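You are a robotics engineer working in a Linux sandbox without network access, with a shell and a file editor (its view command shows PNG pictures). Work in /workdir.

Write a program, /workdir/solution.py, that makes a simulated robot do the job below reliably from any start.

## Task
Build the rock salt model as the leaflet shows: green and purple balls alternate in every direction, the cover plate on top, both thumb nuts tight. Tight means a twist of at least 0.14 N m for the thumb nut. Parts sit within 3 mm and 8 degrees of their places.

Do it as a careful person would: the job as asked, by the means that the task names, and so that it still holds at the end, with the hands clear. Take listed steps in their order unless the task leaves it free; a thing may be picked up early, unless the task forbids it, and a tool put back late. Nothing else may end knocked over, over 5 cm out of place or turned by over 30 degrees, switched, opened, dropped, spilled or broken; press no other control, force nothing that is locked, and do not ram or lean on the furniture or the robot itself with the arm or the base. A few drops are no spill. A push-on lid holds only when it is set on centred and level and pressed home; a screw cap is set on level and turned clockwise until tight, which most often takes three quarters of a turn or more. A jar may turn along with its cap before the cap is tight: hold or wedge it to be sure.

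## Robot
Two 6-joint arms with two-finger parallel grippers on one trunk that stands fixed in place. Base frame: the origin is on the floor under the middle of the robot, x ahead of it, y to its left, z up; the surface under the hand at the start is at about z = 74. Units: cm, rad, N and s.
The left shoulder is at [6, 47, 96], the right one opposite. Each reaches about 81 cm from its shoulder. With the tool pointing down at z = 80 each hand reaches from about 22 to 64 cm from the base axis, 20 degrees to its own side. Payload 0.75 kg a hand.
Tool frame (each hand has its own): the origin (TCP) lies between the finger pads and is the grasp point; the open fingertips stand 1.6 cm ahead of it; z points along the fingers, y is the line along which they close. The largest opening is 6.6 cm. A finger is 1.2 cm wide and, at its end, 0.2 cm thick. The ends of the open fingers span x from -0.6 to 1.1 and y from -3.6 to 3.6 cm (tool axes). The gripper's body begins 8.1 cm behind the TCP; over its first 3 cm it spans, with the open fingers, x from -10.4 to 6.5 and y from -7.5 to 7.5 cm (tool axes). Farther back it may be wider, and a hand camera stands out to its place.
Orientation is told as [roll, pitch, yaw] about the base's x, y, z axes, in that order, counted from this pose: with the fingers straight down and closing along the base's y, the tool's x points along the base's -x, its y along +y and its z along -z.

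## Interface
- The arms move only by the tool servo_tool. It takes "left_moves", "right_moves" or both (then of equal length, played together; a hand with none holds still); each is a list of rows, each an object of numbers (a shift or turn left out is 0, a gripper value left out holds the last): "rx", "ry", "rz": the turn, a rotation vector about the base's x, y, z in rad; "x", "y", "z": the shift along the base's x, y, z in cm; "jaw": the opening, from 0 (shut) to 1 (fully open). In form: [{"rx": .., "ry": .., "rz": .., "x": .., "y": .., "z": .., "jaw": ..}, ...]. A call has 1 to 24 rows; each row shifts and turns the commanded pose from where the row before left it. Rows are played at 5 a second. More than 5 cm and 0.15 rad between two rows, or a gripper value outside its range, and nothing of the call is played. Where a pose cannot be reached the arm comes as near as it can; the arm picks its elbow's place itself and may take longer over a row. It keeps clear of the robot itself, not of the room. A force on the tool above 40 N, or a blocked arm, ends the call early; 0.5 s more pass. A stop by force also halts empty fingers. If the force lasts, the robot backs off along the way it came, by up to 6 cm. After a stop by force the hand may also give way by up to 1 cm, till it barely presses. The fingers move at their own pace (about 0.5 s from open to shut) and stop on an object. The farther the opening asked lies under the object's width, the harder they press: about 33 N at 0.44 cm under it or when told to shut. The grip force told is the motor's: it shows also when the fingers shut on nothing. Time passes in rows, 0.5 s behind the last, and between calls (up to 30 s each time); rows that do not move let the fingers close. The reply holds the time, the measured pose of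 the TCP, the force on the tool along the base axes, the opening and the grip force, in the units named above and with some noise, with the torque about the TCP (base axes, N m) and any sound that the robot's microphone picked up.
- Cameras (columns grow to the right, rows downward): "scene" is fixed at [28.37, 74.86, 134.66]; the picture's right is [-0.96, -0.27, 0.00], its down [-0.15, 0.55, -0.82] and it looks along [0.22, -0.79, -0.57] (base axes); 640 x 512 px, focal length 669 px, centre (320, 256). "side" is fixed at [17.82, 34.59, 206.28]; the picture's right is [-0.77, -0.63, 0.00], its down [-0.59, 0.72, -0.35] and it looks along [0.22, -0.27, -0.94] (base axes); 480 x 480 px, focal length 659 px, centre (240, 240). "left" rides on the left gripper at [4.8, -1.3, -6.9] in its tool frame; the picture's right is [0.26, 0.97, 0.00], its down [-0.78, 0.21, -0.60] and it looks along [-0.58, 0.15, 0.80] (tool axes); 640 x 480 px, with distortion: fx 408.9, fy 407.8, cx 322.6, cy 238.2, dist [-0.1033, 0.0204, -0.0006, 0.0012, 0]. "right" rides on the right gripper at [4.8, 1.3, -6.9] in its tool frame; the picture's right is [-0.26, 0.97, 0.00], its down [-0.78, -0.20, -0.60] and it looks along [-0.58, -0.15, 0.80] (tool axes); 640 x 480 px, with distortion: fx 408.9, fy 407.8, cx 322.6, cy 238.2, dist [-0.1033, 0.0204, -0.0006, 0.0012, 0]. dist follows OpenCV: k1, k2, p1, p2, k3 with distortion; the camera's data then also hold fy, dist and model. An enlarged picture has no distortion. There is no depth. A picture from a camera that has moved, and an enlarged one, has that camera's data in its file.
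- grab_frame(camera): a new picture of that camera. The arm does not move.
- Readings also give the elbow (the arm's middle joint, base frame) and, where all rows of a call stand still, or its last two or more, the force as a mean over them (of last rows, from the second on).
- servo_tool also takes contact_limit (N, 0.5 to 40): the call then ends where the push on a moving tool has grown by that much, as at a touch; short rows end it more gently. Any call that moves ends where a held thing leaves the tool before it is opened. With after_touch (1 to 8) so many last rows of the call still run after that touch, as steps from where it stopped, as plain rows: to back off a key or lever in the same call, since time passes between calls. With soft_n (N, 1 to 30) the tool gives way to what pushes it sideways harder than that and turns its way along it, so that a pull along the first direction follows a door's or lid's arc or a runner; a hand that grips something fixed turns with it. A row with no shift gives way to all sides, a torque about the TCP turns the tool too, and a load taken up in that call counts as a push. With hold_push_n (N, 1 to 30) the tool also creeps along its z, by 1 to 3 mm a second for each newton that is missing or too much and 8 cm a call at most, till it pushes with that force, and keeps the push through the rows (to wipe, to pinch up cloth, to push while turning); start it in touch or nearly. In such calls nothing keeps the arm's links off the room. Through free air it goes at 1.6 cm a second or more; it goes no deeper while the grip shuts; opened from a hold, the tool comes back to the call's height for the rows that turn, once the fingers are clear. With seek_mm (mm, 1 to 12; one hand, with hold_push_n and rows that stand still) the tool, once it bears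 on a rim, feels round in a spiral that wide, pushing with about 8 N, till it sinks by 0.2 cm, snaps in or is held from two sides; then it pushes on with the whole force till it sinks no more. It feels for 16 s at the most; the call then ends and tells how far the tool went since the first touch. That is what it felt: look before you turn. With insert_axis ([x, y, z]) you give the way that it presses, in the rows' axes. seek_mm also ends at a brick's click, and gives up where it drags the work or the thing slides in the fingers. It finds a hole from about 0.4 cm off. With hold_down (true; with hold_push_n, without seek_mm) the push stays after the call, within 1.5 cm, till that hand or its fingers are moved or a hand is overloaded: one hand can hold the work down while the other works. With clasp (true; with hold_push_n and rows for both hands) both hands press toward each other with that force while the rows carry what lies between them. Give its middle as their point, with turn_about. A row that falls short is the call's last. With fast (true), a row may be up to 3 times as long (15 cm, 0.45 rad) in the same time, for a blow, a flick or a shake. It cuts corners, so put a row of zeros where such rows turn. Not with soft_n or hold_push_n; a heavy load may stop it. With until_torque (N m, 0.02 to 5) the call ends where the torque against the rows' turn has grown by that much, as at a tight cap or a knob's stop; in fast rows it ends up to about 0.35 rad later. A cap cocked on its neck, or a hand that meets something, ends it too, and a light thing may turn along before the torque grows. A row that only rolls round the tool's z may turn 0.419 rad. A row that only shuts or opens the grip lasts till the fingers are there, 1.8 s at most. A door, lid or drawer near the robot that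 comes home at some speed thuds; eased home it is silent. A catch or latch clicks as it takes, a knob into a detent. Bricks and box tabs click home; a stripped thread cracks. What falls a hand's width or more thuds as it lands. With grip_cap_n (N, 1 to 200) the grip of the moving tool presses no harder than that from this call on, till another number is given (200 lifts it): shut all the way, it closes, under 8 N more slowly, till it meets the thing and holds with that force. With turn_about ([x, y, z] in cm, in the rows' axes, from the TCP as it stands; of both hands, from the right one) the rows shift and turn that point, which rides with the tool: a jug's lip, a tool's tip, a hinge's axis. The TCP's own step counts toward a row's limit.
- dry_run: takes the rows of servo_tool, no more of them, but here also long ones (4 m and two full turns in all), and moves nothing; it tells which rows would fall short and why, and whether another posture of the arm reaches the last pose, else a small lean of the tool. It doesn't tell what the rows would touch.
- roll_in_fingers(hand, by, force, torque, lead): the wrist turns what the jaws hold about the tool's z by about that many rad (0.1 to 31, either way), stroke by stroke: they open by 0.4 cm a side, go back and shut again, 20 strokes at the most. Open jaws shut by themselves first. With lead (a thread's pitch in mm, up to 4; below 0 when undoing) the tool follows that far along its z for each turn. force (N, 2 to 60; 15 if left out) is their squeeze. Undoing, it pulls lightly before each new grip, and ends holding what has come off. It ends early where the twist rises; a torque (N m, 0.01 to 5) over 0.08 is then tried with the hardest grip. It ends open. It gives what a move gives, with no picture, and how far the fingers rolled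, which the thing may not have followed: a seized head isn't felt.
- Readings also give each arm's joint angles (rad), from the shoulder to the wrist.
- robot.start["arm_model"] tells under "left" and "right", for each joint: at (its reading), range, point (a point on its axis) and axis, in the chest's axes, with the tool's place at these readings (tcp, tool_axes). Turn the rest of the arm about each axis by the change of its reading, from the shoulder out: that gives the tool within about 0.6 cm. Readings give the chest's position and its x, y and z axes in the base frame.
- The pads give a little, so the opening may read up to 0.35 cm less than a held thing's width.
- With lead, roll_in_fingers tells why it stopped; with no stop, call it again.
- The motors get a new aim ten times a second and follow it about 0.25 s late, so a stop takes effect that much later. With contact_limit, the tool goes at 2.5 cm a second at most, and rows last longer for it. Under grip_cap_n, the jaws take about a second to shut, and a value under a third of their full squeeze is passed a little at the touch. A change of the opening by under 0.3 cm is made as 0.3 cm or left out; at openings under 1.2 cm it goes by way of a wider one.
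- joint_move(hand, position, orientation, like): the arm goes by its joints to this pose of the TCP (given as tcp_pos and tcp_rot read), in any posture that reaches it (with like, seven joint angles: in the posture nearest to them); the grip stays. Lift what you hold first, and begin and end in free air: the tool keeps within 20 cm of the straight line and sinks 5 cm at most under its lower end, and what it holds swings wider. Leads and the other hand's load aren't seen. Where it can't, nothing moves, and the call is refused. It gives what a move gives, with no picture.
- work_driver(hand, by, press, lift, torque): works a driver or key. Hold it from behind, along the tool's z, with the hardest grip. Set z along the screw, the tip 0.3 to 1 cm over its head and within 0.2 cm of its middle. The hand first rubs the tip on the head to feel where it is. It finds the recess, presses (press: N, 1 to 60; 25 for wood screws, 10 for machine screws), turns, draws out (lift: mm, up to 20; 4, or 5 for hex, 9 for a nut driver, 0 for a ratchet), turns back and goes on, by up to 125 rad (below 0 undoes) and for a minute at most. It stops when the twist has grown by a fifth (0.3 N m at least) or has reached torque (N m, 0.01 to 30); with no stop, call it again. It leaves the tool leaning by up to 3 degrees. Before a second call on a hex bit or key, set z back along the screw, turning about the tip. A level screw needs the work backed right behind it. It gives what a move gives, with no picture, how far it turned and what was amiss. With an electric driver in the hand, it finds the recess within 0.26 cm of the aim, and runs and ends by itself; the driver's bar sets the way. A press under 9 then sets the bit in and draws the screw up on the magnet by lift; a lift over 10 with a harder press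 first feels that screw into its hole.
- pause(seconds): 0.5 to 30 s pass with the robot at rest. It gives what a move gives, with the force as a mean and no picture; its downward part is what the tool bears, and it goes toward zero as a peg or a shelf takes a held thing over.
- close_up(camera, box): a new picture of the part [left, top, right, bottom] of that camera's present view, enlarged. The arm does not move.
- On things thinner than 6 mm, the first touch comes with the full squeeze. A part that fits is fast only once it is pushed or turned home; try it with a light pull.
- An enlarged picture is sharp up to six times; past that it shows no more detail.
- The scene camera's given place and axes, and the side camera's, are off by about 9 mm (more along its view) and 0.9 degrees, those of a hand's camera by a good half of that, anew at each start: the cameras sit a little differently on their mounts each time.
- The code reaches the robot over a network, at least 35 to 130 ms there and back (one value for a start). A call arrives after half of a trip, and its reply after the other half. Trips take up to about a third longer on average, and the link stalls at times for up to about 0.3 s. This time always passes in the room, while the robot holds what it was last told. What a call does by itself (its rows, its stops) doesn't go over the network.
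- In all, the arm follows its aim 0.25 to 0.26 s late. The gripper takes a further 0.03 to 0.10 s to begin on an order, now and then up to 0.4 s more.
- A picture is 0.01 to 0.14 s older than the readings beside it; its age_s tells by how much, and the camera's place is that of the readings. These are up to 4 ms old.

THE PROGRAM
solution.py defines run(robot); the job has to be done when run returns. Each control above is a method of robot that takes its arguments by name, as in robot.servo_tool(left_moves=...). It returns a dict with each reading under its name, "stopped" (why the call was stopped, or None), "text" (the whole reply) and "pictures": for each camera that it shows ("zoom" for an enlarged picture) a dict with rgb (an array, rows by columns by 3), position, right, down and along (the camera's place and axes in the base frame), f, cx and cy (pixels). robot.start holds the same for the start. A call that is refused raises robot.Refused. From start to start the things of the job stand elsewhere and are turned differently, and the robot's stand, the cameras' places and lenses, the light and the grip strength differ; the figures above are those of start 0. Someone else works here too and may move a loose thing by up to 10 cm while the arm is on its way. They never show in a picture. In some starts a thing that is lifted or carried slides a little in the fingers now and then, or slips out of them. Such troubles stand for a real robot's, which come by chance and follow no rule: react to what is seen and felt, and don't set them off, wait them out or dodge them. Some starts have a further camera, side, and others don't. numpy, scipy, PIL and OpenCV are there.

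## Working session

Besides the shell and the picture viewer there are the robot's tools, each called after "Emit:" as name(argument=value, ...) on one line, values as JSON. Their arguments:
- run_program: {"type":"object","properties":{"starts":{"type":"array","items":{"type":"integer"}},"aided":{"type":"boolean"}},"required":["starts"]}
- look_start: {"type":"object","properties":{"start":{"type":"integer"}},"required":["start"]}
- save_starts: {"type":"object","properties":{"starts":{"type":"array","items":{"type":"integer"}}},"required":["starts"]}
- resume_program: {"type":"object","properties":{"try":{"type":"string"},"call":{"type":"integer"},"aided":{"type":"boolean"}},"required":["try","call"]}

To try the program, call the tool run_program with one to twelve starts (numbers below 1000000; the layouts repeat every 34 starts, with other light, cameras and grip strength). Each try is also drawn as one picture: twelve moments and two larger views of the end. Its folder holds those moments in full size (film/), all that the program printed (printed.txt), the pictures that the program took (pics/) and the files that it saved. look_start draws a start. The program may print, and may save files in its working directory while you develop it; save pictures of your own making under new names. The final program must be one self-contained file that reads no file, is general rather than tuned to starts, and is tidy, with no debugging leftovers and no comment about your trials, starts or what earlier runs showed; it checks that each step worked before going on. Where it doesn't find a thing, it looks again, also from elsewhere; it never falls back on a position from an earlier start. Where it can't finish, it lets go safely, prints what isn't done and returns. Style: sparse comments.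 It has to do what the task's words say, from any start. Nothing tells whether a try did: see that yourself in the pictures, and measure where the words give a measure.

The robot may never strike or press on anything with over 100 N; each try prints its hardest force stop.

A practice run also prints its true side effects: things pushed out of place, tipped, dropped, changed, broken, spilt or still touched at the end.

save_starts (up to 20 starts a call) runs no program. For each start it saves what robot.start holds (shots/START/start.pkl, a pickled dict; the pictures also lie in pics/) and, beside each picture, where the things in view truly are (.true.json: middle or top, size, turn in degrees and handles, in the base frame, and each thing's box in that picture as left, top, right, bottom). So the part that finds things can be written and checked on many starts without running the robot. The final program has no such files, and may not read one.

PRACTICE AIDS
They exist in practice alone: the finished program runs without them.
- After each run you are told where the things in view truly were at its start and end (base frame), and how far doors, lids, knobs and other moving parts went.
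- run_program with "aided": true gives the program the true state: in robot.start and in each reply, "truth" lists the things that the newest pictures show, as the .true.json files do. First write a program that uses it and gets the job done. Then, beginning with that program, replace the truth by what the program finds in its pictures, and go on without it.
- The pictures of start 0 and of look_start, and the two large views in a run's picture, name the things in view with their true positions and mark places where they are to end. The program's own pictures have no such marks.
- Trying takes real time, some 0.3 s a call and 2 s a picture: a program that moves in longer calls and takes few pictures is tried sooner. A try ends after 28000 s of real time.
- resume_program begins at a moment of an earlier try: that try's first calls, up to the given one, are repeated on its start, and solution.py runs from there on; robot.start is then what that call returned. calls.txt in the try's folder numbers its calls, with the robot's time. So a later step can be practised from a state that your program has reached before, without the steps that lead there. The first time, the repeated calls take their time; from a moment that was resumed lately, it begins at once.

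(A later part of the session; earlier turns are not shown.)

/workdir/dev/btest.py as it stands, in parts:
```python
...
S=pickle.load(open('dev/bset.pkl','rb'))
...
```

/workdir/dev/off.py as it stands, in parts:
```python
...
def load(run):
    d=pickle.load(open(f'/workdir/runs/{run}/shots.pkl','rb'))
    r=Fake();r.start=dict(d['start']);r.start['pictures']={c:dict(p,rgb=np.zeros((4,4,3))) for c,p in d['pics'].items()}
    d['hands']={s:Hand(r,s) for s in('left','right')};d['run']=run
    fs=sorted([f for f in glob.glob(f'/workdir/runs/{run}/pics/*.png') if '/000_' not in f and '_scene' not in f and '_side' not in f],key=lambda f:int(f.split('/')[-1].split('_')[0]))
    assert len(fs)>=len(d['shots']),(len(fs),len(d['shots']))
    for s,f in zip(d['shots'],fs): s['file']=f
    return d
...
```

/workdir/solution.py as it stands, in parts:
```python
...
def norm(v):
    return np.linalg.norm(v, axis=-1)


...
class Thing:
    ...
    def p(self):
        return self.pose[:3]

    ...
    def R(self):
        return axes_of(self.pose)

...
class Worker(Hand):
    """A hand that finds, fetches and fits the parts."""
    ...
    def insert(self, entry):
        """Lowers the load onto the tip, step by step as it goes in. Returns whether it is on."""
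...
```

Emit:
run_program(starts=[705,706,707,708,709,710,711,712,713,714,715,716])

```text
start 705: the program ran to its end; ended at 1862 s after 1040 calls; force stops 0; side effects: none; picture: runs/066_start705/film.png
truly, at the start (base frame, cm): sodium ball middle [48.9, -18.2, 76.3], turned -87.0 degrees; sodium ball middle [43.1, -24.5, 76.3], turned -87.0 degrees; chloride ball middle [49.3, -24.2, 77.2], turned -87.0 degrees; chloride ball middle [48.6, -12.2, 77.2], turned -87.0 degrees; sodium ball middle [42.4, -12.5, 76.3], turned -87.0 degrees; sodium ball middle [42.1, 14.8, 76.3], turned -125.0 degrees; chloride ball middle [42.7, -18.5, 77.2], turned -87.0 degrees; chloride ball middle [45.6, 19.7, 77.2], turned -125.0 degrees; sodium ball middle [37.0, 18.4, 76.3], turned -125.0 degrees; sodium ball middle [40.5, 23.3, 76.3], turned -125.0 degrees; chloride ball middle [49.0, 24.6, 77.2], turned -125.0 degrees; chloride ball middle [43.9, 28.2, 77.2], turned -125.0 degrees; cover plate middle [60.6, -20.1, 76.0], turned -77.0 degrees; thumb nut middle [59.2, -13.9, 75.5], turned 103.0 degrees; thumb nut middle [62.1, -26.3, 75.5], turned 103.0 degrees; peg board middle [45.8, -18.3, 75.1], turned -87.0 degrees
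truly, at the end (base frame, cm): sodium ball middle [54.2, 1.0, 83.9], turned -32.0 degrees; sodium ball middle [54.2, 1.1, 77.8], turned -32.0 degrees; chloride ball middle [54.2, 1.0, 80.8], turned -32.0 degrees; chloride ball middle [50.9, 0.4, 83.9], turned -29.0 degrees; sodium ball middle [50.9, 0.4, 80.9], turned -28.0 degrees; sodium ball middle [50.3, 3.7, 83.9], turned -161.0 degrees; chloride ball middle [51.0, 0.4, 77.8], turned -29.0 degrees; chloride ball middle [50.3, 3.7, 80.8], turned -160.0 degrees; sodium ball middle [53.5, 4.3, 80.9], turned -159.0 degrees; sodium ball middle [50.3, 3.6, 77.8], turned -162.0 degrees; chloride ball middle [53.6, 4.4, 83.9], turned -159.0 degrees; chloride ball middle [53.6, 4.3, 77.8], turned -167.0 degrees; cover plate middle [52.2, 2.4, 86.3], turned 11.0 degrees; thumb nut middle [50.9, 0.4, 87.4], turned 73.0 degrees; thumb nut middle [53.6, 4.3, 87.4], turned 142.0 degrees; peg board middle [45.6, -18.7, 75.1], turned -86.0 degrees
The rock salt model is built.

start 706: the program ran to its end; ended at 1847 s after 1040 calls; force stops 0; side effects: none; picture: runs/066_start706/film.png
truly, at the start (base frame, cm): sodium ball middle [53.5, -17.2, 76.3], turned -63.0 degrees; sodium ball middle [50.8, -25.4, 76.3], turned -63.0 degrees; chloride ball middle [56.3, -22.5, 77.2], turned -63.0 degrees; chloride ball middle [50.7, -11.9, 77.2], turned -63.0 degrees; sodium ball middle [45.2, -14.7, 76.3], turned -63.0 degrees; sodium ball middle [55.6, 17.0, 76.3], turned -120.0 degrees; chloride ball middle [48.0, -20.0, 77.2], turned -63.0 degrees; chloride ball middle [58.6, 22.2, 77.2], turned -120.0 degrees; sodium ball middle [50.2, 20.1, 76.3], turned -120.0 degrees; sodium ball middle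 [53.2, 25.3, 76.3], turned -120.0 degrees; chloride ball middle [61.6, 27.4, 77.2], turned -120.0 degrees; chloride ball middle [56.2, 30.5, 77.2], turned -120.0 degrees; cover plate middle [66.0, -19.0, 76.0], turned -90.0 degrees; thumb nut middle [66.0, -12.6, 75.5], turned 90.0 degrees; thumb nut middle [66.0, -25.4, 75.5], turned 90.0 degrees; peg board middle [50.7, -18.6, 75.1], turned -63.0 degrees
truly, at the end (base frame, cm): sodium ball middle [53.3, -0.6, 83.9], turned -20.0 degrees; sodium ball middle [53.3, -0.5, 77.8], turned -12.0 degrees; chloride ball middle [53.3, -0.5, 80.8], turned -20.0 degrees; chloride ball middle [50.0, -0.6, 83.9], turned -25.0 degrees; sodium ball middle [49.9, -0.6, 80.9], turned -16.0 degrees; sodium ball middle [49.9, 2.7, 83.9], turned 52.0 degrees; chloride ball middle [50.0, -0.6, 77.8], turned -16.0 degrees; chloride ball middle [49.9, 2.7, 80.8], turned -160.0 degrees; sodium ball middle [49.9, 2.7, 77.8], turned -160.0 degrees; sodium ball middle [53.2, 2.8, 80.9], turned -161.0 degrees; chloride ball middle [53.3, 2.9, 83.9], turned -161.0 degrees; chloride ball middle [53.2, 2.9, 77.8], turned -161.0 degrees; cover plate middle [51.6, 1.2, 86.3], turned 2.0 degrees; thumb nut middle [53.2, 2.8, 87.4], turned 53.0 degrees; thumb nut middle [50.0, -0.6, 87.4], turned 90.0 degrees; peg board middle [50.3, -18.9, 75.1], turned -63.0 degrees
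The rock salt model is built.

start 707: the program ran to its end; ended at 1746 s after 1054 calls; force stops 0; side effects: none; picture: runs/066_start707/film.png
truly, at the start (base frame, cm): sodium ball middle [46.0, -22.2, 76.3], turned -117.0 degrees; sodium ball middle [37.7, -24.6, 76.3], turned -117.0 degrees; chloride ball middle [43.2, -27.5, 77.2], turned -117.0 degrees; chloride ball middle [48.8, -16.9, 77.2], turned -117.0 degrees; sodium ball middle [43.3, -14.0, 76.3], turned -117.0 degrees; sodium ball middle [47.5, 16.7, 76.3], turned -85.0 degrees; chloride ball middle [40.5, -19.3, 77.2], turned -117.0 degrees; chloride ball middle [47.0, 22.7, 77.2], turned -85.0 degrees; sodium ball middle [41.3, 16.2, 76.3], turned -85.0 degrees; sodium ball middle [40.9, 22.2, 76.3], turned -85.0 degrees; chloride ball middle [46.5, 28.6, 77.2], turned -85.0 degrees; chloride ball middle [40.4, 28.1, 77.2], turned -85.0 degrees; cover plate middle [63.4, -19.4, 76.0], turned -97.0 degrees; thumb nut middle [64.1, -13.0, 75.5], turned 83.0 degrees; thumb nut middle [62.7, -25.7, 75.5], turned 83.0 degrees; peg board middle [43.9, 22.4, 75.1], turned -85.0 degrees
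truly, at the end (base frame, cm): sodium ball middle [50.6, 0.2, 80.9], turned -57.0 degrees; sodium ball middle [53.9, 0.7, 77.8], turned -64.0 degrees; chloride ball middle [50.7, 0.1, 77.8], turned -53.0 degrees; chloride ball middle [50.7, 0.2, 83.9], turned -61.0 degrees; sodium ball middle [54.0, 0.7, 83.9], turned -111.0 degrees; sodium ball middle [50.2, 3.5, 83.9], turned -123.0 degrees; chloride ball middle [54.0, 0.7, 80.9], turned -65.0 degrees; chloride ball middle [53.5, 4.0, 83.9], turned -121.0 degrees; sodium ball middle [53.6, 4.0, 80.9], turned -123.0 degrees; sodium ball middle [50.2, 3.4, 77.8], turned -128.0 degrees; chloride ball middle [50.2, 3.5, 80.8], turned -131.0 degrees; chloride ball middle [53.5, 3.9, 77.8], turned -131.0 degrees; cover plate middle [52.1, 2.1, 86.3], turned 8.0 degrees; thumb nut middle [53.5, 4.0, 87.4], turned 42.0 degrees; thumb nut middle [50.7, 0.2, 87.4], turned 74.0 degrees; peg board middle [43.0, -20.8, 75.1], turned -118.0 degrees
The rock salt model is built.

start 708: the program ran to its end; ended at 1958 s after 1143 calls; force stops 0; side effects: none; picture: runs/066_start708/film.png
truly, at the start (base frame, cm): sodium ball middle [54.4, -24.8, 76.3], turned -103.0 degrees; sodium ball middle [47.0, -29.2, 76.3], turned -103.0 degrees; chloride ball middle [53.1, -30.6, 77.2], turned -103.0 degrees; chloride ball middle [55.8, -18.9, 77.2], turned -103.0 degrees; sodium ball middle [49.7, -17.5, 76.3], turned -103.0 degrees; sodium ball middle [61.2, 16.4, 76.3], turned -97.0 degrees; chloride ball middle [48.4, -23.4, 77.2], turned -103.0 degrees; chloride ball middle [62.0, 22.3, 77.2], turned -97.0 degrees; sodium ball middle [55.1, 17.2, 76.3], turned -97.0 degrees; sodium ball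 middle [55.8, 23.1, 76.3], turned -97.0 degrees; chloride ball middle [62.7, 28.3, 77.2], turned -97.0 degrees; chloride ball middle [56.6, 29.1, 77.2], turned -97.0 degrees; cover plate middle [64.9, -20.3, 76.0], turned -94.0 degrees; thumb nut middle [65.3, -14.0, 75.5], turned 86.0 degrees; thumb nut middle [64.4, -26.7, 75.5], turned 86.0 degrees; peg board middle [51.4, -24.1, 75.1], turned -103.0 degrees
truly, at the end (base frame, cm): sodium ball middle [53.3, -0.9, 83.9], turned -61.0 degrees; sodium ball middle [53.3, -0.9, 77.8], turned -50.0 degrees; chloride ball middle [53.3, -0.9, 80.9], turned -51.0 degrees; chloride ball middle [50.0, -0.8, 83.9], turned -56.0 degrees; sodium ball middle [50.1, -0.8, 80.9], turned -84.0 degrees; sodium ball middle [50.1, 2.5, 83.9], turned -141.0 degrees; chloride ball middle [50.0, -0.9, 77.8], turned -57.0 degrees; chloride ball middle [53.4, 2.5, 83.9], turned -141.0 degrees; sodium ball middle [53.5, 2.5, 80.9], turned -141.0 degrees; sodium ball middle [50.2, 2.5, 77.8], turned -142.0 degrees; chloride ball middle [50.1, 2.5, 80.8], turned -144.0 degrees; chloride ball middle [53.4, 2.4, 77.8], turned -141.0 degrees; cover plate middle [51.7, 0.9, 86.3], turned -1.0 degrees; thumb nut middle [53.5, 2.5, 87.4], turned 30.0 degrees; thumb nut middle [50.0, -0.8, 87.4], turned 105.0 degrees; peg board middle [51.2, -24.1, 75.1], turned -102.0 degrees
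The rock salt model is built.

start 709: the program ran to its end; ended at 1790 s after 1061 calls; force stops 0; side effects: none; picture: runs/066_start709/film.png
truly, at the start (base frame, cm): sodium ball middle [45.0, -20.3, 76.3], turned -67.0 degrees; sodium ball middle [41.7, -28.3, 76.3], turned -67.0 degrees; chloride ball middle [47.4, -25.8, 77.2], turned -67.0 degrees; chloride ball middle [42.6, -14.8, 77.2], turned -67.0 degrees; sodium ball middle [36.9, -17.3, 76.3], turned -67.0 degrees; sodium ball middle [47.2, 19.0, 76.3], turned -64.0 degrees; chloride ball middle [39.3, -22.8, 77.2], turned -67.0 degrees; chloride ball middle [44.5, 24.3, 77.2], turned -64.0 degrees; sodium ball middle [41.6, 16.2, 76.3], turned -64.0 degrees; sodium ball middle [39.0, 21.6, 76.3], turned -64.0 degrees; chloride ball middle [41.9, 29.7, 77.2], turned -64.0 degrees; chloride ball middle [36.3, 27.0, 77.2], turned -64.0 degrees; cover plate middle [61.5, -24.5, 76.0], turned -109.0 degrees; thumb nut middle [63.6, -18.5, 75.5], turned 71.0 degrees; thumb nut middle [59.4, -30.6, 75.5], turned 71.0 degrees; peg board middle [42.2, -21.6, 75.1], turned -67.0 degrees
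truly, at the end (base frame, cm): sodium ball middle [53.7, 0.1, 83.9], turned -16.0 degrees; sodium ball middle [53.7, 0.0, 77.8], turned -17.0 degrees; chloride ball middle [53.7, 0.1, 80.8], turned -16.0 degrees; chloride ball middle [50.4, -0.2, 83.9], turned -9.0 degrees; sodium ball middle [50.4, -0.2, 80.9], turned -15.0 degrees; sodium ball middle [50.1, 3.1, 83.9], turned -110.0 degrees; chloride ball middle [50.3, -0.3, 77.8], turned -15.0 degrees; chloride ball middle [53.4, 3.4, 83.9], turned -99.0 degrees; sodium ball middle [53.4, 3.5, 80.9], turned -101.0 degrees; sodium ball middle [50.1, 3.0, 77.8], turned -103.0 degrees; chloride ball middle [50.1, 3.1, 80.8], turned -112.0 degrees; chloride ball middle [53.4, 3.4, 77.8], turned -102.0 degrees; cover plate middle [51.9, 1.6, 86.3], turned 6.0 degrees; thumb nut middle [53.4, 3.4, 87.4], turned 49.0 degrees; thumb nut middle [50.4, -0.2, 87.4], turned 81.0 degrees; peg board middle [42.1, -21.8, 75.1], turned -66.0 degrees
The rock salt model is built.

start 710: the program ran to its end; ended at 1786 s after 1058 calls; force stops 0; side effects: none; picture: runs/066_start710/film.png
truly, at the start (base frame, cm): sodium ball middle [43.5, -17.9, 76.3], turned -73.0 degrees; sodium ball middle [39.3, -25.4, 76.3], turned -73.0 degrees; chloride ball middle [45.2, -23.6, 77.2], turned -73.0 degrees; chloride ball middle [41.7, -12.2, 77.2], turned -73.0 degrees; sodium ball middle [35.8, -14.0, 76.3], turned -73.0 degrees; sodium ball middle [56.3, 15.1, 76.3], turned -111.0 degrees; chloride ball middle [37.5, -19.7, 77.2], turned -73.0 degrees; chloride ball middle [58.4, 20.7, 77.2], turned -111.0 degrees; sodium ball middle [50.5, 17.3, 76.3], turned -111.0 degrees; sodium ball middle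 [52.6, 22.9, 76.3], turned -111.0 degrees; chloride ball middle [60.6, 26.3, 77.2], turned -111.0 degrees; chloride ball middle [54.8, 28.5, 77.2], turned -111.0 degrees; cover plate middle [62.2, -18.3, 76.0], turned -89.0 degrees; thumb nut middle [62.1, -11.9, 75.5], turned 91.0 degrees; thumb nut middle [62.2, -24.7, 75.5], turned 91.0 degrees; peg board middle [40.5, -18.8, 75.1], turned -73.0 degrees
truly, at the end (base frame, cm): sodium ball middle [53.3, -0.5, 83.9], turned -29.0 degrees; sodium ball middle [53.3, -0.4, 77.8], turned -21.0 degrees; chloride ball middle [53.3, -0.4, 80.8], turned -20.0 degrees; chloride ball middle [50.0, -0.5, 83.9], turned -27.0 degrees; sodium ball middle [50.1, -0.5, 80.9], turned -27.0 degrees; sodium ball middle [49.9, 2.8, 83.9], turned -154.0 degrees; chloride ball middle [50.0, -0.5, 77.8], turned -29.0 degrees; chloride ball middle [53.3, 2.9, 83.9], turned -155.0 degrees; sodium ball middle [53.2, 2.9, 80.9], turned -153.0 degrees; sodium ball middle [49.9, 2.8, 77.8], turned -153.0 degrees; chloride ball middle [50.0, 2.8, 80.8], turned -156.0 degrees; chloride ball middle [53.3, 3.0, 77.8], turned -153.0 degrees; cover plate middle [51.6, 1.2, 86.3], turned 2.0 degrees; thumb nut middle [53.3, 2.9, 87.4], turned 63.0 degrees; thumb nut middle [50.0, -0.5, 87.4], turned 58.0 degrees; peg board middle [40.4, -18.9, 75.1], turned -73.0 degrees
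The rock salt model is built.

start 711: the program ran to its end; ended at 1941 s after 1109 calls; force stops 0; side effects: none; picture: runs/066_start711/film.png
truly, at the start (base frame, cm): sodium ball middle [48.4, -20.2, 76.3], turned -106.0 degrees; sodium ball middle [40.8, -24.3, 76.3], turned -106.0 degrees; chloride ball middle [46.7, -26.0, 77.2], turned -106.0 degrees; chloride ball middle [50.1, -14.5, 77.2], turned -106.0 degrees; sodium ball middle [44.1, -12.8, 76.3], turned -106.0 degrees; sodium ball middle [38.6, 13.9, 76.3], turned -125.0 degrees; chloride ball middle [42.4, -18.5, 77.2], turned -106.0 degrees; chloride ball middle [42.0, 18.8, 77.2], turned -125.0 degrees; sodium ball middle [33.5, 17.4, 76.3], turned -125.0 degrees; sodium ball middle [36.9, 22.4, 76.3], turned -125.0 degrees; chloride ball middle [45.4, 23.8, 77.2], turned -125.0 degrees; chloride ball middle [40.4, 27.3, 77.2], turned -125.0 degrees; cover plate middle [65.2, -17.3, 76.0], turned -94.0 degrees; thumb nut middle [65.6, -10.9, 75.5], turned 86.0 degrees; thumb nut middle [64.7, -23.7, 75.5], turned 86.0 degrees; peg board middle [39.5, 20.6, 75.1], turned -125.0 degrees
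truly, at the end (base frame, cm): sodium ball middle [50.4, -0.2, 80.9], turned -56.0 degrees; sodium ball middle [53.7, 0.0, 77.8], turned -64.0 degrees; chloride ball middle [50.4, -0.3, 77.8], turned -56.0 degrees; chloride ball middle [50.4, -0.3, 83.9], turned -56.0 degrees; sodium ball middle [53.7, 0.0, 83.9], turned -61.0 degrees; sodium ball middle [50.1, 3.0, 83.9], turned -163.0 degrees; chloride ball middle [53.7, 0.0, 80.8], turned -59.0 degrees; chloride ball middle [50.1, 3.0, 80.8], turned -162.0 degrees; sodium ball middle [53.5, 3.3, 80.9], turned -163.0 degrees; sodium ball middle [50.0, 3.0, 77.8], turned -161.0 degrees; chloride ball middle [53.4, 3.3, 83.9], turned -163.0 degrees; chloride ball middle [53.4, 3.3, 77.8], turned -161.0 degrees; cover plate middle [51.9, 1.6, 86.3], turned 5.0 degrees; thumb nut middle [53.4, 3.4, 87.4], turned 51.0 degrees; thumb nut middle [50.4, -0.3, 87.4], turned 71.0 degrees; peg board middle [45.2, -19.5, 75.1], turned -107.0 degrees
The rock salt model is built.

start 712: the program ran to its end; ended at 1795 s after 1069 calls; force stops 0; side effects: none; picture: runs/066_start712/film.png
truly, at the start (base frame, cm): sodium ball middle [51.5, -16.6, 76.3], turned -93.0 degrees; sodium ball middle [45.0, -22.3, 76.3], turned -93.0 degrees; chloride ball middle [51.2, -22.6, 77.2], turned -93.0 degrees; chloride ball middle [51.7, -10.6, 77.2], turned -93.0 degrees; sodium ball middle [45.6, -10.3, 76.3], turned -93.0 degrees; sodium ball middle [52.3, 14.2, 76.3], turned -125.0 degrees; chloride ball middle [45.3, -16.3, 77.2], turned -93.0 degrees; chloride ball middle [55.7, 19.2, 77.2], turned -125.0 degrees; sodium ball middle [47.2, 17.8, 76.3], turned -125.0 degrees; sodium ball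 middle [50.6, 22.7, 76.3], turned -125.0 degrees; chloride ball middle [59.2, 24.1, 77.2], turned -125.0 degrees; chloride ball middle [54.1, 27.6, 77.2], turned -125.0 degrees; cover plate middle [66.0, -20.7, 76.0], turned -69.0 degrees; thumb nut middle [63.6, -14.7, 75.5], turned 111.0 degrees; thumb nut middle [68.3, -26.7, 75.5], turned 111.0 degrees; peg board middle [48.4, -16.4, 75.1], turned -93.0 degrees
truly, at the end (base frame, cm): sodium ball middle [53.2, -1.0, 83.9], turned -51.0 degrees; sodium ball middle [53.2, -1.1, 77.8], turned -50.0 degrees; chloride ball middle [53.2, -1.0, 80.8], turned -51.0 degrees; chloride ball middle [49.9, -0.9, 83.9], turned -70.0 degrees; sodium ball middle [50.0, -0.9, 80.9], turned -55.0 degrees; sodium ball middle [50.1, 2.4, 83.9], turned -173.0 degrees; chloride ball middle [49.9, -0.8, 77.8], turned -51.0 degrees; chloride ball middle [50.1, 2.4, 80.8], turned -173.0 degrees; sodium ball middle [50.1, 2.4, 77.8], turned -171.0 degrees; sodium ball middle [53.4, 2.3, 80.9], turned -170.0 degrees; chloride ball middle [53.4, 2.3, 83.9], turned -171.0 degrees; chloride ball middle [53.4, 2.3, 77.8], turned -169.0 degrees; cover plate middle [51.6, 0.7, 86.3], turned -3.0 degrees; thumb nut middle [49.9, -0.9, 87.4], turned 81.0 degrees; thumb nut middle [53.4, 2.3, 87.4], turned 106.0 degrees; peg board middle [48.1, -16.8, 75.1], turned -91.0 degrees
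The rock salt model is built.

start 713: the program ran to its end; ended at 1852 s after 1097 calls; force stops 0; side effects: none; picture: runs/066_start713/film.png
truly, at the start (base frame, cm): sodium ball middle [56.0, -22.1, 76.3], turned -77.0 degrees; sodium ball middle [51.4, -29.3, 76.3], turned -77.0 degrees; chloride ball middle [57.4, -27.9, 77.2], turned -77.0 degrees; chloride ball middle [54.7, -16.2, 77.2], turned -77.0 degrees; sodium ball middle [48.6, -17.6, 76.3], turned -77.0 degrees; sodium ball middle [52.0, 16.0, 76.3], turned -112.0 degrees; chloride ball middle [50.0, -23.5, 77.2], turned -77.0 degrees; chloride ball middle [54.2, 21.6, 77.2], turned -112.0 degrees; sodium ball middle [46.3, 18.3, 76.3], turned -112.0 degrees; sodium ball middle [48.5, 23.9, 76.3], turned -112.0 degrees; chloride ball middle [56.4, 27.2, 77.2], turned -112.0 degrees; chloride ball middle [50.7, 29.4, 77.2], turned -112.0 degrees; cover plate middle [67.1, -21.1, 76.0], turned -99.0 degrees; thumb nut middle [68.1, -14.8, 75.5], turned 81.0 degrees; thumb nut middle [66.2, -27.4, 75.5], turned 81.0 degrees; peg board middle [53.0, -22.8, 75.1], turned -77.0 degrees
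truly, at the end (base frame, cm): sodium ball middle [53.4, -1.2, 83.9], turned 51.0 degrees; sodium ball middle [53.4, -1.2, 77.8], turned -28.0 degrees; chloride ball middle [53.4, -1.2, 80.8], turned -39.0 degrees; chloride ball middle [50.0, -1.0, 83.9], turned -31.0 degrees; sodium ball middle [50.0, -1.0, 80.9], turned -34.0 degrees; sodium ball middle [50.3, 2.3, 83.9], turned -163.0 degrees; chloride ball middle [50.1, -1.0, 77.8], turned -35.0 degrees; chloride ball middle [53.6, 2.2, 83.9], turned -158.0 degrees; sodium ball middle [53.6, 2.2, 80.9], turned -157.0 degrees; sodium ball middle [50.2, 2.3, 77.8], turned -160.0 degrees; chloride ball middle [50.3, 2.3, 80.8], turned -161.0 degrees; chloride ball middle [53.6, 2.0, 77.8], turned -170.0 degrees; cover plate middle [51.8, 0.6, 86.3], turned -4.0 degrees; thumb nut middle [53.6, 2.1, 87.4], turned -15.0 degrees; thumb nut middle [50.0, -1.0, 87.4], turned 32.0 degrees; peg board middle [52.9, -23.2, 75.1], turned -77.0 degrees
The rock salt model is built.

start 714: the program ran to its end; ended at 1736 s after 1012 calls; force stops 0; side effects: none; picture: runs/066_start714/film.png
truly, at the start (base frame, cm): sodium ball middle [49.5, -15.9, 76.3], turned -92.0 degrees; sodium ball middle [43.2, -21.7, 76.3], turned -92.0 degrees; chloride ball middle [49.4, -21.9, 77.2], turned -92.0 degrees; chloride ball middle [49.7, -9.9, 77.2], turned -92.0 degrees; sodium ball middle [43.5, -9.7, 76.3], turned -92.0 degrees; sodium ball middle [49.5, 18.6, 76.3], turned -108.0 degrees; chloride ball middle [43.3, -15.7, 77.2], turned -92.0 degrees; chloride ball middle [51.4, 24.3, 77.2], turned -108.0 degrees; sodium ball middle [43.6, 20.5, 76.3], turned -108.0 degrees; sodium ball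 middle [45.5, 26.3, 76.3], turned -108.0 degrees; chloride ball middle [53.2, 30.1, 77.2], turned -108.0 degrees; chloride ball middle [47.3, 32.0, 77.2], turned -108.0 degrees; cover plate middle [65.2, -24.9, 76.0], turned -72.0 degrees; thumb nut middle [63.3, -18.9, 75.5], turned 108.0 degrees; thumb nut middle [67.2, -31.0, 75.5], turned 108.0 degrees; wash bottle middle [47.5, -40.0, 78.2], turned -99.0 degrees
truly, at the end (base frame, cm): sodium ball middle [54.2, 1.1, 83.9], turned -35.0 degrees; sodium ball middle [54.2, 1.0, 77.8], turned -35.0 degrees; chloride ball middle [54.3, 1.0, 80.8], turned -34.0 degrees; chloride ball middle [50.9, 0.3, 83.9], turned -43.0 degrees; sodium ball middle [51.0, 0.4, 80.9], turned -35.0 degrees; sodium ball middle [50.4, 3.6, 83.9], turned -140.0 degrees; chloride ball middle [51.0, 0.3, 77.8], turned -33.0 degrees; chloride ball middle [53.6, 4.3, 83.9], turned -142.0 degrees; sodium ball middle [53.6, 4.2, 80.9], turned -141.0 degrees; sodium ball middle [50.4, 3.6, 77.8], turned -142.0 degrees; chloride ball middle [50.4, 3.6, 80.8], turned -141.0 degrees; chloride ball middle [53.6, 4.3, 77.8], turned -149.0 degrees; cover plate middle [52.3, 2.4, 86.3], turned 11.0 degrees; thumb nut middle [51.0, 0.4, 87.4], turned 110.0 degrees; thumb nut middle [53.6, 4.3, 87.4], turned 147.0 degrees; peg board middle [46.1, -16.4, 75.1], turned -90.0 degrees
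The rock salt model is built.

start 715: the program ran to its end; ended at 1931 s after 1108 calls; force stops 0; side effects: none; picture: runs/066_start715/film.png
truly, at the start (base frame, cm): sodium ball middle [56.1, -21.8, 76.3], turned -99.0 degrees; sodium ball middle [49.1, -26.8, 76.3], turned -99.0 degrees; chloride ball middle [55.2, -27.8, 77.2], turned -99.0 degrees; chloride ball middle [57.1, -15.9, 77.2], turned -99.0 degrees; sodium ball middle [51.0, -14.9, 76.3], turned -99.0 degrees; sodium ball middle [46.6, 17.4, 76.3], turned -121.0 degrees; chloride ball middle [50.0, -20.9, 77.2], turned -99.0 degrees; chloride ball middle [49.7, 22.5, 77.2], turned -121.0 degrees; sodium ball middle [41.3, 20.6, 76.3], turned -121.0 degrees; sodium ball middle [44.4, 25.8, 76.3], turned -121.0 degrees; chloride ball middle [52.8, 27.6, 77.2], turned -121.0 degrees; chloride ball middle [47.5, 30.9, 77.2], turned -121.0 degrees; cover plate middle [67.4, -18.8, 76.0], turned -95.0 degrees; thumb nut middle [68.0, -12.5, 75.5], turned 85.0 degrees; thumb nut middle [66.8, -25.2, 75.5], turned 85.0 degrees; lattice stand middle [51.5, 1.0, 80.9], turned -90.0 degrees
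truly, at the end (base frame, cm): sodium ball middle [53.3, -0.6, 83.9], turned -53.0 degrees; sodium ball middle [53.2, -0.5, 77.8], turned -34.0 degrees; chloride ball middle [53.3, -0.6, 80.8], turned -42.0 degrees; chloride ball middle [49.9, -0.6, 83.9], turned -53.0 degrees; sodium ball middle [49.9, -0.6, 80.9], turned -54.0 degrees; sodium ball middle [49.9, 2.7, 83.9], turned -165.0 degrees; chloride ball middle [49.9, -0.6, 77.8], turned -54.0 degrees; chloride ball middle [49.9, 2.7, 80.8], turned -165.0 degrees; sodium ball middle [53.2, 2.8, 80.9], turned -163.0 degrees; sodium ball middle [49.8, 2.8, 77.8], turned -165.0 degrees; chloride ball middle [53.2, 2.8, 83.9], turned -163.0 degrees; chloride ball middle [53.3, 2.7, 77.8], turned -172.0 degrees; cover plate middle [51.5, 1.1, 86.3], turned 0.0 degrees; thumb nut middle [53.2, 2.8, 87.4], turned 49.0 degrees; thumb nut middle [49.9, -0.6, 87.4], turned 73.0 degrees; peg board middle [52.6, -21.8, 75.1], turned -99.0 degrees
The rock salt model is built.

start 716: the program ran to its end; ended at 1771 s after 1030 calls; force stops 0; side effects: none; picture: runs/066_start716/film.png
truly, at the start (base frame, cm): sodium ball middle [52.9, -20.7, 76.3], turned -75.0 degrees; sodium ball middle [48.4, -28.1, 76.3], turned -75.0 degrees; chloride ball middle [54.4, -26.5, 77.2], turned -75.0 degrees; chloride ball middle [51.3, -14.9, 77.2], turned -75.0 degrees; sodium ball middle [45.3, -16.6, 76.3], turned -75.0 degrees; sodium ball middle [51.9, 13.9, 76.3], turned -81.0 degrees; chloride ball middle [46.9, -22.3, 77.2], turned -75.0 degrees; chloride ball middle [51.1, 19.9, 77.2], turned -81.0 degrees; sodium ball middle [45.8, 13.0, 76.3], turned -81.0 degrees; sodium ball middle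 [44.9, 18.9, 76.3], turned -81.0 degrees; chloride ball middle [50.2, 25.8, 77.2], turned -81.0 degrees; chloride ball middle [44.0, 24.9, 77.2], turned -81.0 degrees; cover plate middle [64.8, -23.7, 76.0], turned -87.0 degrees; thumb nut middle [64.4, -17.3, 75.5], turned 93.0 degrees; thumb nut middle [65.2, -30.1, 75.5], turned 93.0 degrees; lattice stand middle [51.5, 1.0, 80.9], turned -90.0 degrees
truly, at the end (base frame, cm): sodium ball middle [53.4, -0.4, 83.9], turned -34.0 degrees; sodium ball middle [53.5, -0.4, 77.8], turned -28.0 degrees; chloride ball middle [53.5, -0.4, 80.8], turned -28.0 degrees; chloride ball middle [50.1, -0.5, 83.9], turned -27.0 degrees; sodium ball middle [50.1, -0.4, 80.9], turned -37.0 degrees; sodium ball middle [50.0, 2.9, 83.9], turned -118.0 degrees; chloride ball middle [50.1, -0.5, 77.8], turned -32.0 degrees; chloride ball middle [53.3, 3.0, 83.9], turned -122.0 degrees; sodium ball middle [53.3, 3.0, 80.9], turned -104.0 degrees; sodium ball middle [50.0, 2.8, 77.8], turned -121.0 degrees; chloride ball middle [50.0, 2.8, 80.8], turned -124.0 degrees; chloride ball middle [53.3, 3.0, 77.8], turned -119.0 degrees; cover plate middle [51.7, 1.3, 86.3], turned 2.0 degrees; thumb nut middle [53.3, 3.0, 87.4], turned 67.0 degrees; thumb nut middle [50.1, -0.5, 87.4], turned 109.0 degrees; peg board middle [49.6, -22.0, 75.1], turned -74.0 degrees
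The rock salt model is built.
```

```bash
cd /workdir; cat dev/empty.py; python3 dev/empty.py runs/066_*; for r in runs/066_*; do echo $r $(cat $r/printed.txt | tr '\n' ' '); done
```

```text
"""Lists hand pictures in which the fingers are shut on nothing (dark straight under the fingertips' meeting point)."""
import sys,glob,os,numpy as np
from PIL import Image
for d in sys.argv[1:]:
    hits=[]
    for f in sorted(glob.glob(d+'/pics/*_left.png')+glob.glob(d+'/pics/*_right.png'),key=lambda f:int(os.path.basename(f).split('_')[0])):
        a=np.asarray(Image.open(f).convert('RGB'),float)
        band=a[215:260,255:385]
        sat=band.max(-1)-band.min(-1)
        if ((band.max(-1)<75)&(sat<22)).mean()>.93: hits.append(os.path.basename(f)[:-4])
    print(os.path.basename(d),hits)
066_start705 []
066_start706 []
066_start707 []
066_start708 []
066_start709 []
066_start710 []
066_start711 []
066_start712 []
066_start713 ['320_right']
066_start714 []
066_start715 []
066_start716 []
runs/066_start705 The rock salt model is built.
runs/066_start706 The rock salt model is built.
runs/066_start707 The rock salt model is built.
runs/066_start708 The rock salt model is built.
runs/066_start709 The rock salt model is built.
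runs/066_start710 The rock salt model is built.
runs/066_start711 The rock salt model is built.
runs/066_start712 The rock salt model is built.
runs/066_start713 The rock salt model is built.
runs/066_start714 The rock salt model is built.
runs/066_start715 The rock salt model is built.
runs/066_start716 The rock salt model is built.
```

View /workdir/runs/066_start708/film.png

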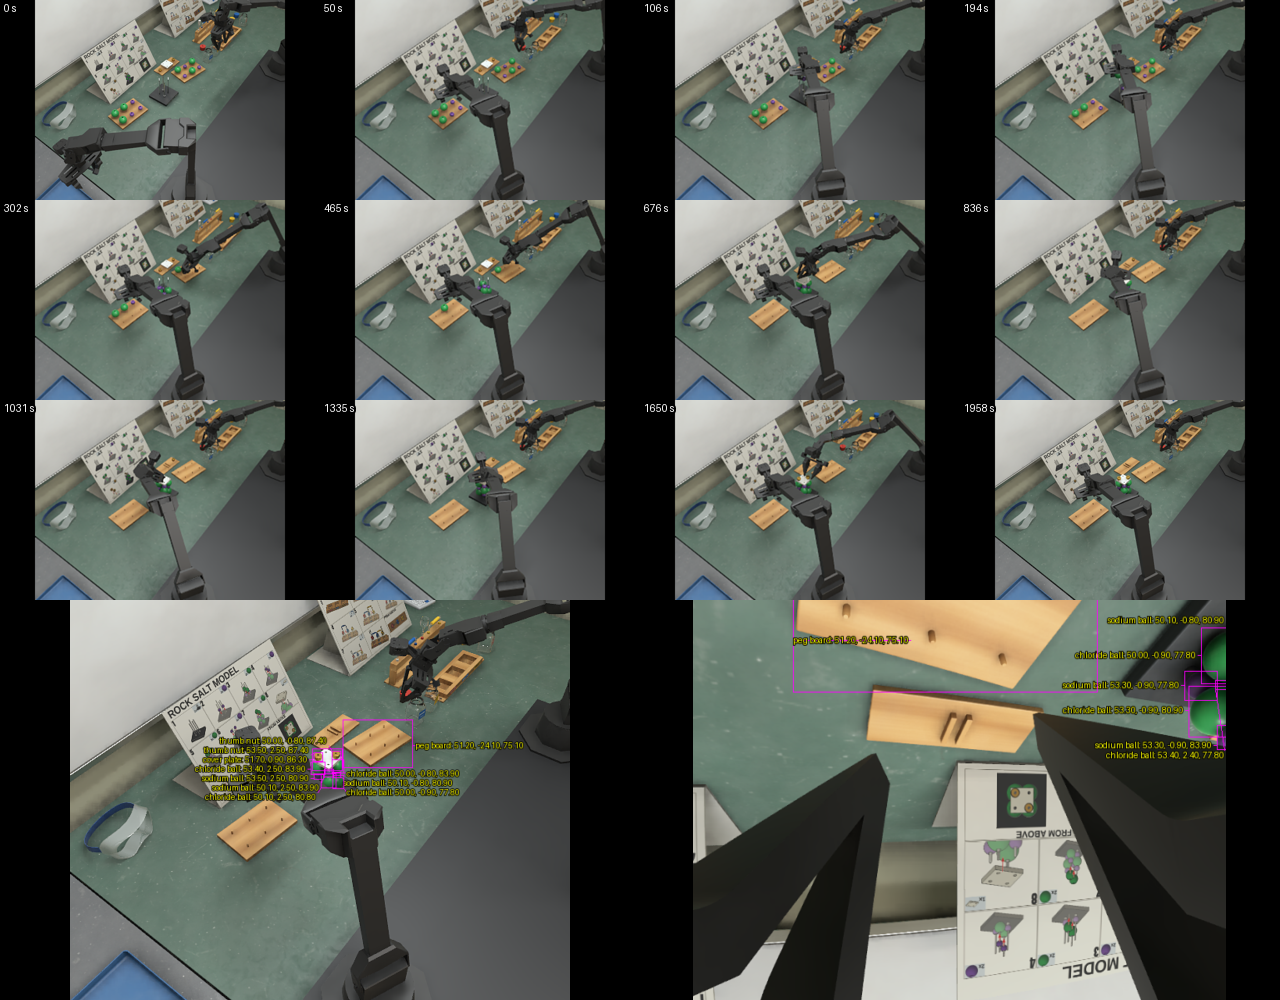

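```bash
cd /workdir && ls runs/066_start713/pics | grep png | awk -F_ '$1>=308 && $1<=362' | sort -n | tr '\n' ' '; echo; cat dev/tile.py; python3 dev/tile.py /tmp/m713.png 4 $(ls runs/066_start713/pics | grep png | awk -F_ '$1>=310 && $1<=375' | sort -n | head -20 | sed 's|^|runs/066_start713/pics/|')
```

```text
310_right.png 315_right.png 320_right.png 323_right.png 325_right.png 327_right.png 329_right.png 331_right.png 333_right.png 336_right.png 337_zoom.png 339_right.png 343_right.png 346_right.png 349_right.png 351_right.png 353_right.png 354_zoom.png 356_right.png 360_right.png 
import cv2,numpy as np,sys
out=sys.argv[1]; n=int(sys.argv[2]); fs=sys.argv[3:]
ims=[]
for f in fs:
    im=cv2.imread(f); 
    s=min(640/im.shape[1],512/im.shape[0]); im=cv2.resize(im,None,fx=s,fy=s)
    c=np.zeros((512,640,3),np.uint8); c[:im.shape[0],:im.shape[1]]=im
    cv2.putText(c,f.split('/')[-1],(5,505),0,0.6,(0,0,255),2)
    ims.append(c)
while len(ims)%n: ims.append(ims[0]*0)
cv2.imwrite(out,np.vstack([np.hstack(ims[i:i+n]) for i in range(0,len(ims),n)]))
```

View /tmp/m713.png

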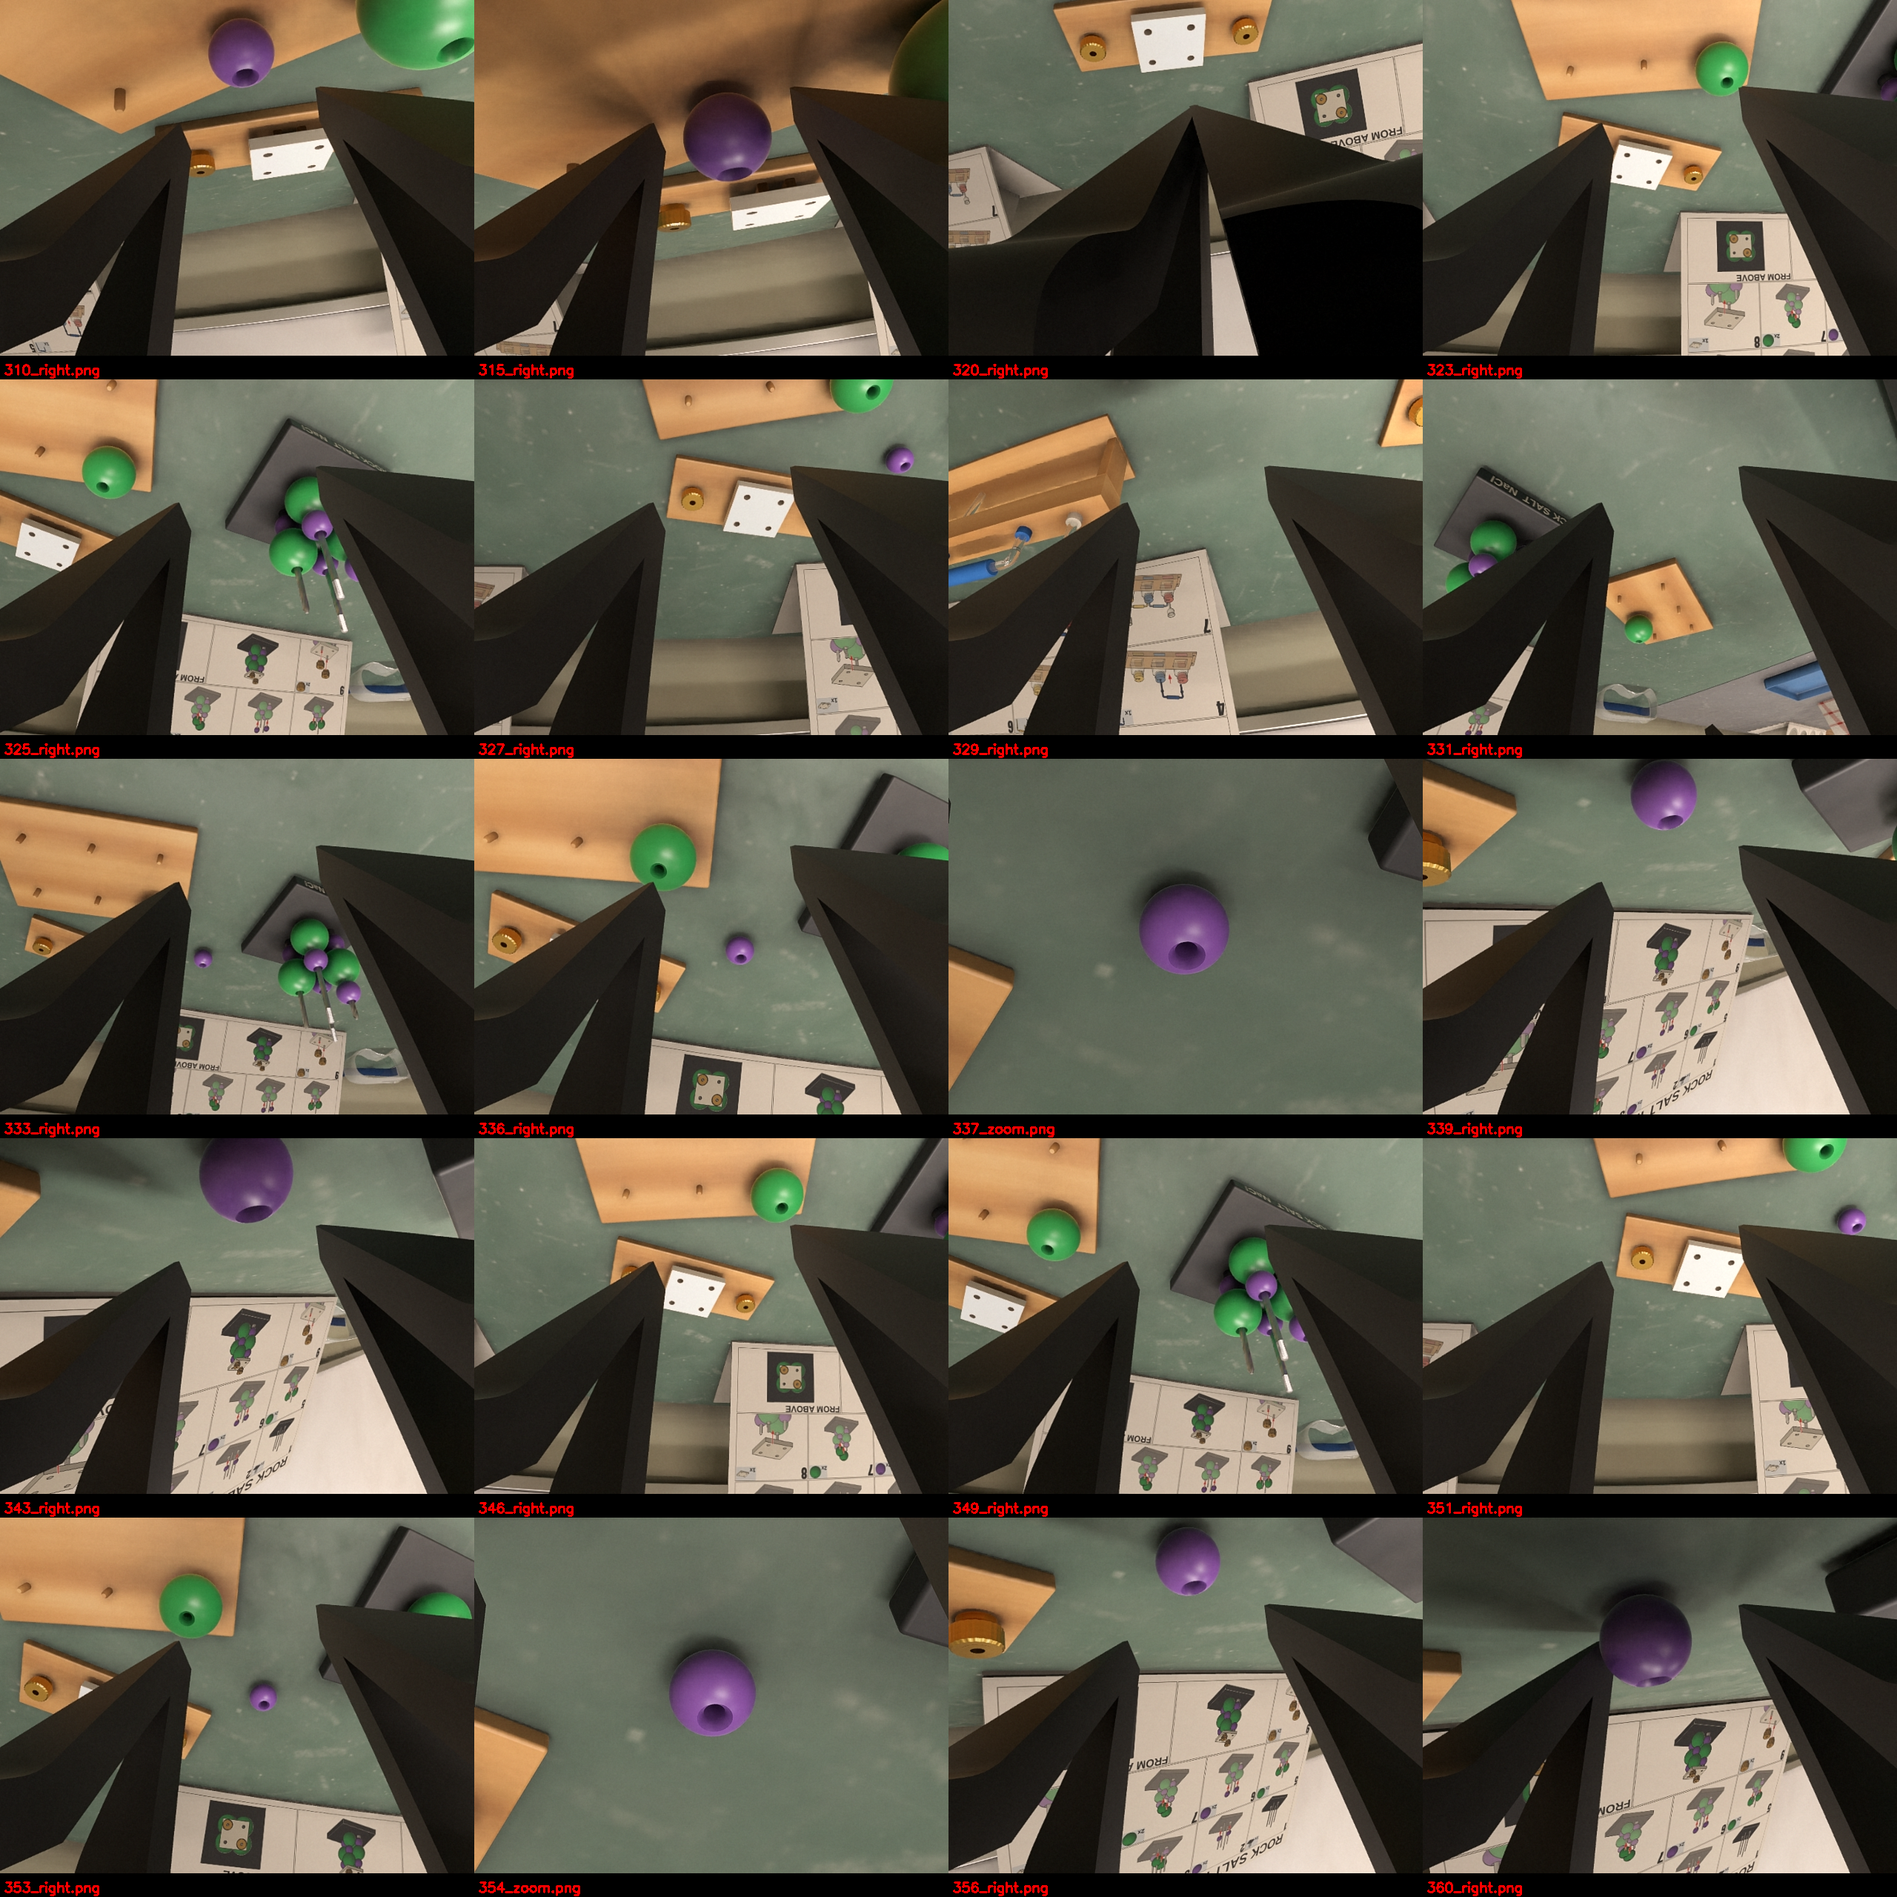

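```bash
cd /workdir && cat runs/066_start713/pics/343_right.json | head -c 900; echo; cat > /tmp/chk.py <<'E'
import json,numpy as np,sys
sys.path.insert(0,'/workdir')
import solution as S
m=np.array([4.8,1.3,-6.9]); Rm=np.c_[[-0.26,0.97,0],[-0.78,-0.20,-0.60],[-0.58,-0.15,0.80]]
for n in (315,339,343,356,360):
    j=json.load(open(f'/workdir/runs/066_start713/pics/{n}_right.json'))
    Rc=np.c_[j['right'],j['down'],j['along']]; R=Rc@Rm.T; p=np.array(j['position'])-R@m
    body=S.Worker.BODY@R.T+p
    g=np.array([54.7,-16.2,77.2])
    print(n,p.round(1),'az %.0f tilt %.0f'%(np.degrees(np.arctan2(R[1,2],R[0,2])),np.degrees(np.arccos(-R[2,2]))),'cam',np.round(j['position'],1),'body-green',(np.linalg.norm(body-g,axis=1).min()-2.04).round(1),'cam-green',(np.linalg.norm(np.array(j['position'])-g)-2.04).round(1),'lowest',body[body[:,2].argmin()].round(1), 'green in tool',(R.T@(g-p)).round(1))
E
python3 /tmp/chk.py
```

```text
{"position": [56.49, -15.04, 79.27], "right": [-0.7762, 0.6102, 0.1587], "down": [0.1987, -0.002, 0.98], "along": [0.5983, 0.7923, -0.1196], "f": 408.9, "cx": 322.6, "cy": 238.2, "fy": 407.8, "dist": [-0.1033, 0.0204, -0.0006, 0.0012, 0], "model": "radial", "age_s": 0.097}
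315 [ 55.7 -22.6  77.2] az -3 tilt 33 cam [ 47.9 -21.4  80.3] body-green 5.5 cam-green 7.0 lowest [ 45.8 -18.7  80.2] green in tool [ 0.6  6.5 -0.7]
339 [ 60.  -10.7  80. ] az 62 tilt 45 cam [ 55.  -17.4  81.4] body-green 2.8 cam-green 2.4 lowest [ 58.7 -21.7  81. ] green in tool [ 7.2  2.  -3.3]
343 [61.6 -8.3 78.1] az 60 tilt 47 cam [ 56.5 -15.   79.3] body-green -0.4 cam-green 0.9 lowest [ 53.2 -15.6  78.8] green in tool [ 7.6  2.3 -6.8]
356 [ 59.5 -10.4  79.9] az 52 tilt 42 cam [ 53.4 -16.1  81.7] body-green 3.1 cam-green 2.7 lowest [ 56.3 -21.   81.4] green in tool [ 7.4  0.2 -3. ]
360 [60.3 -7.9 75.9] az 52 tilt 43 cam [ 54.3 -13.7  77.7] body-green -1.4 cam-green 0.6 lowest [ 50.9 -13.7  77.4] green in tool [ 6.5 -0.6 -7.7]
```

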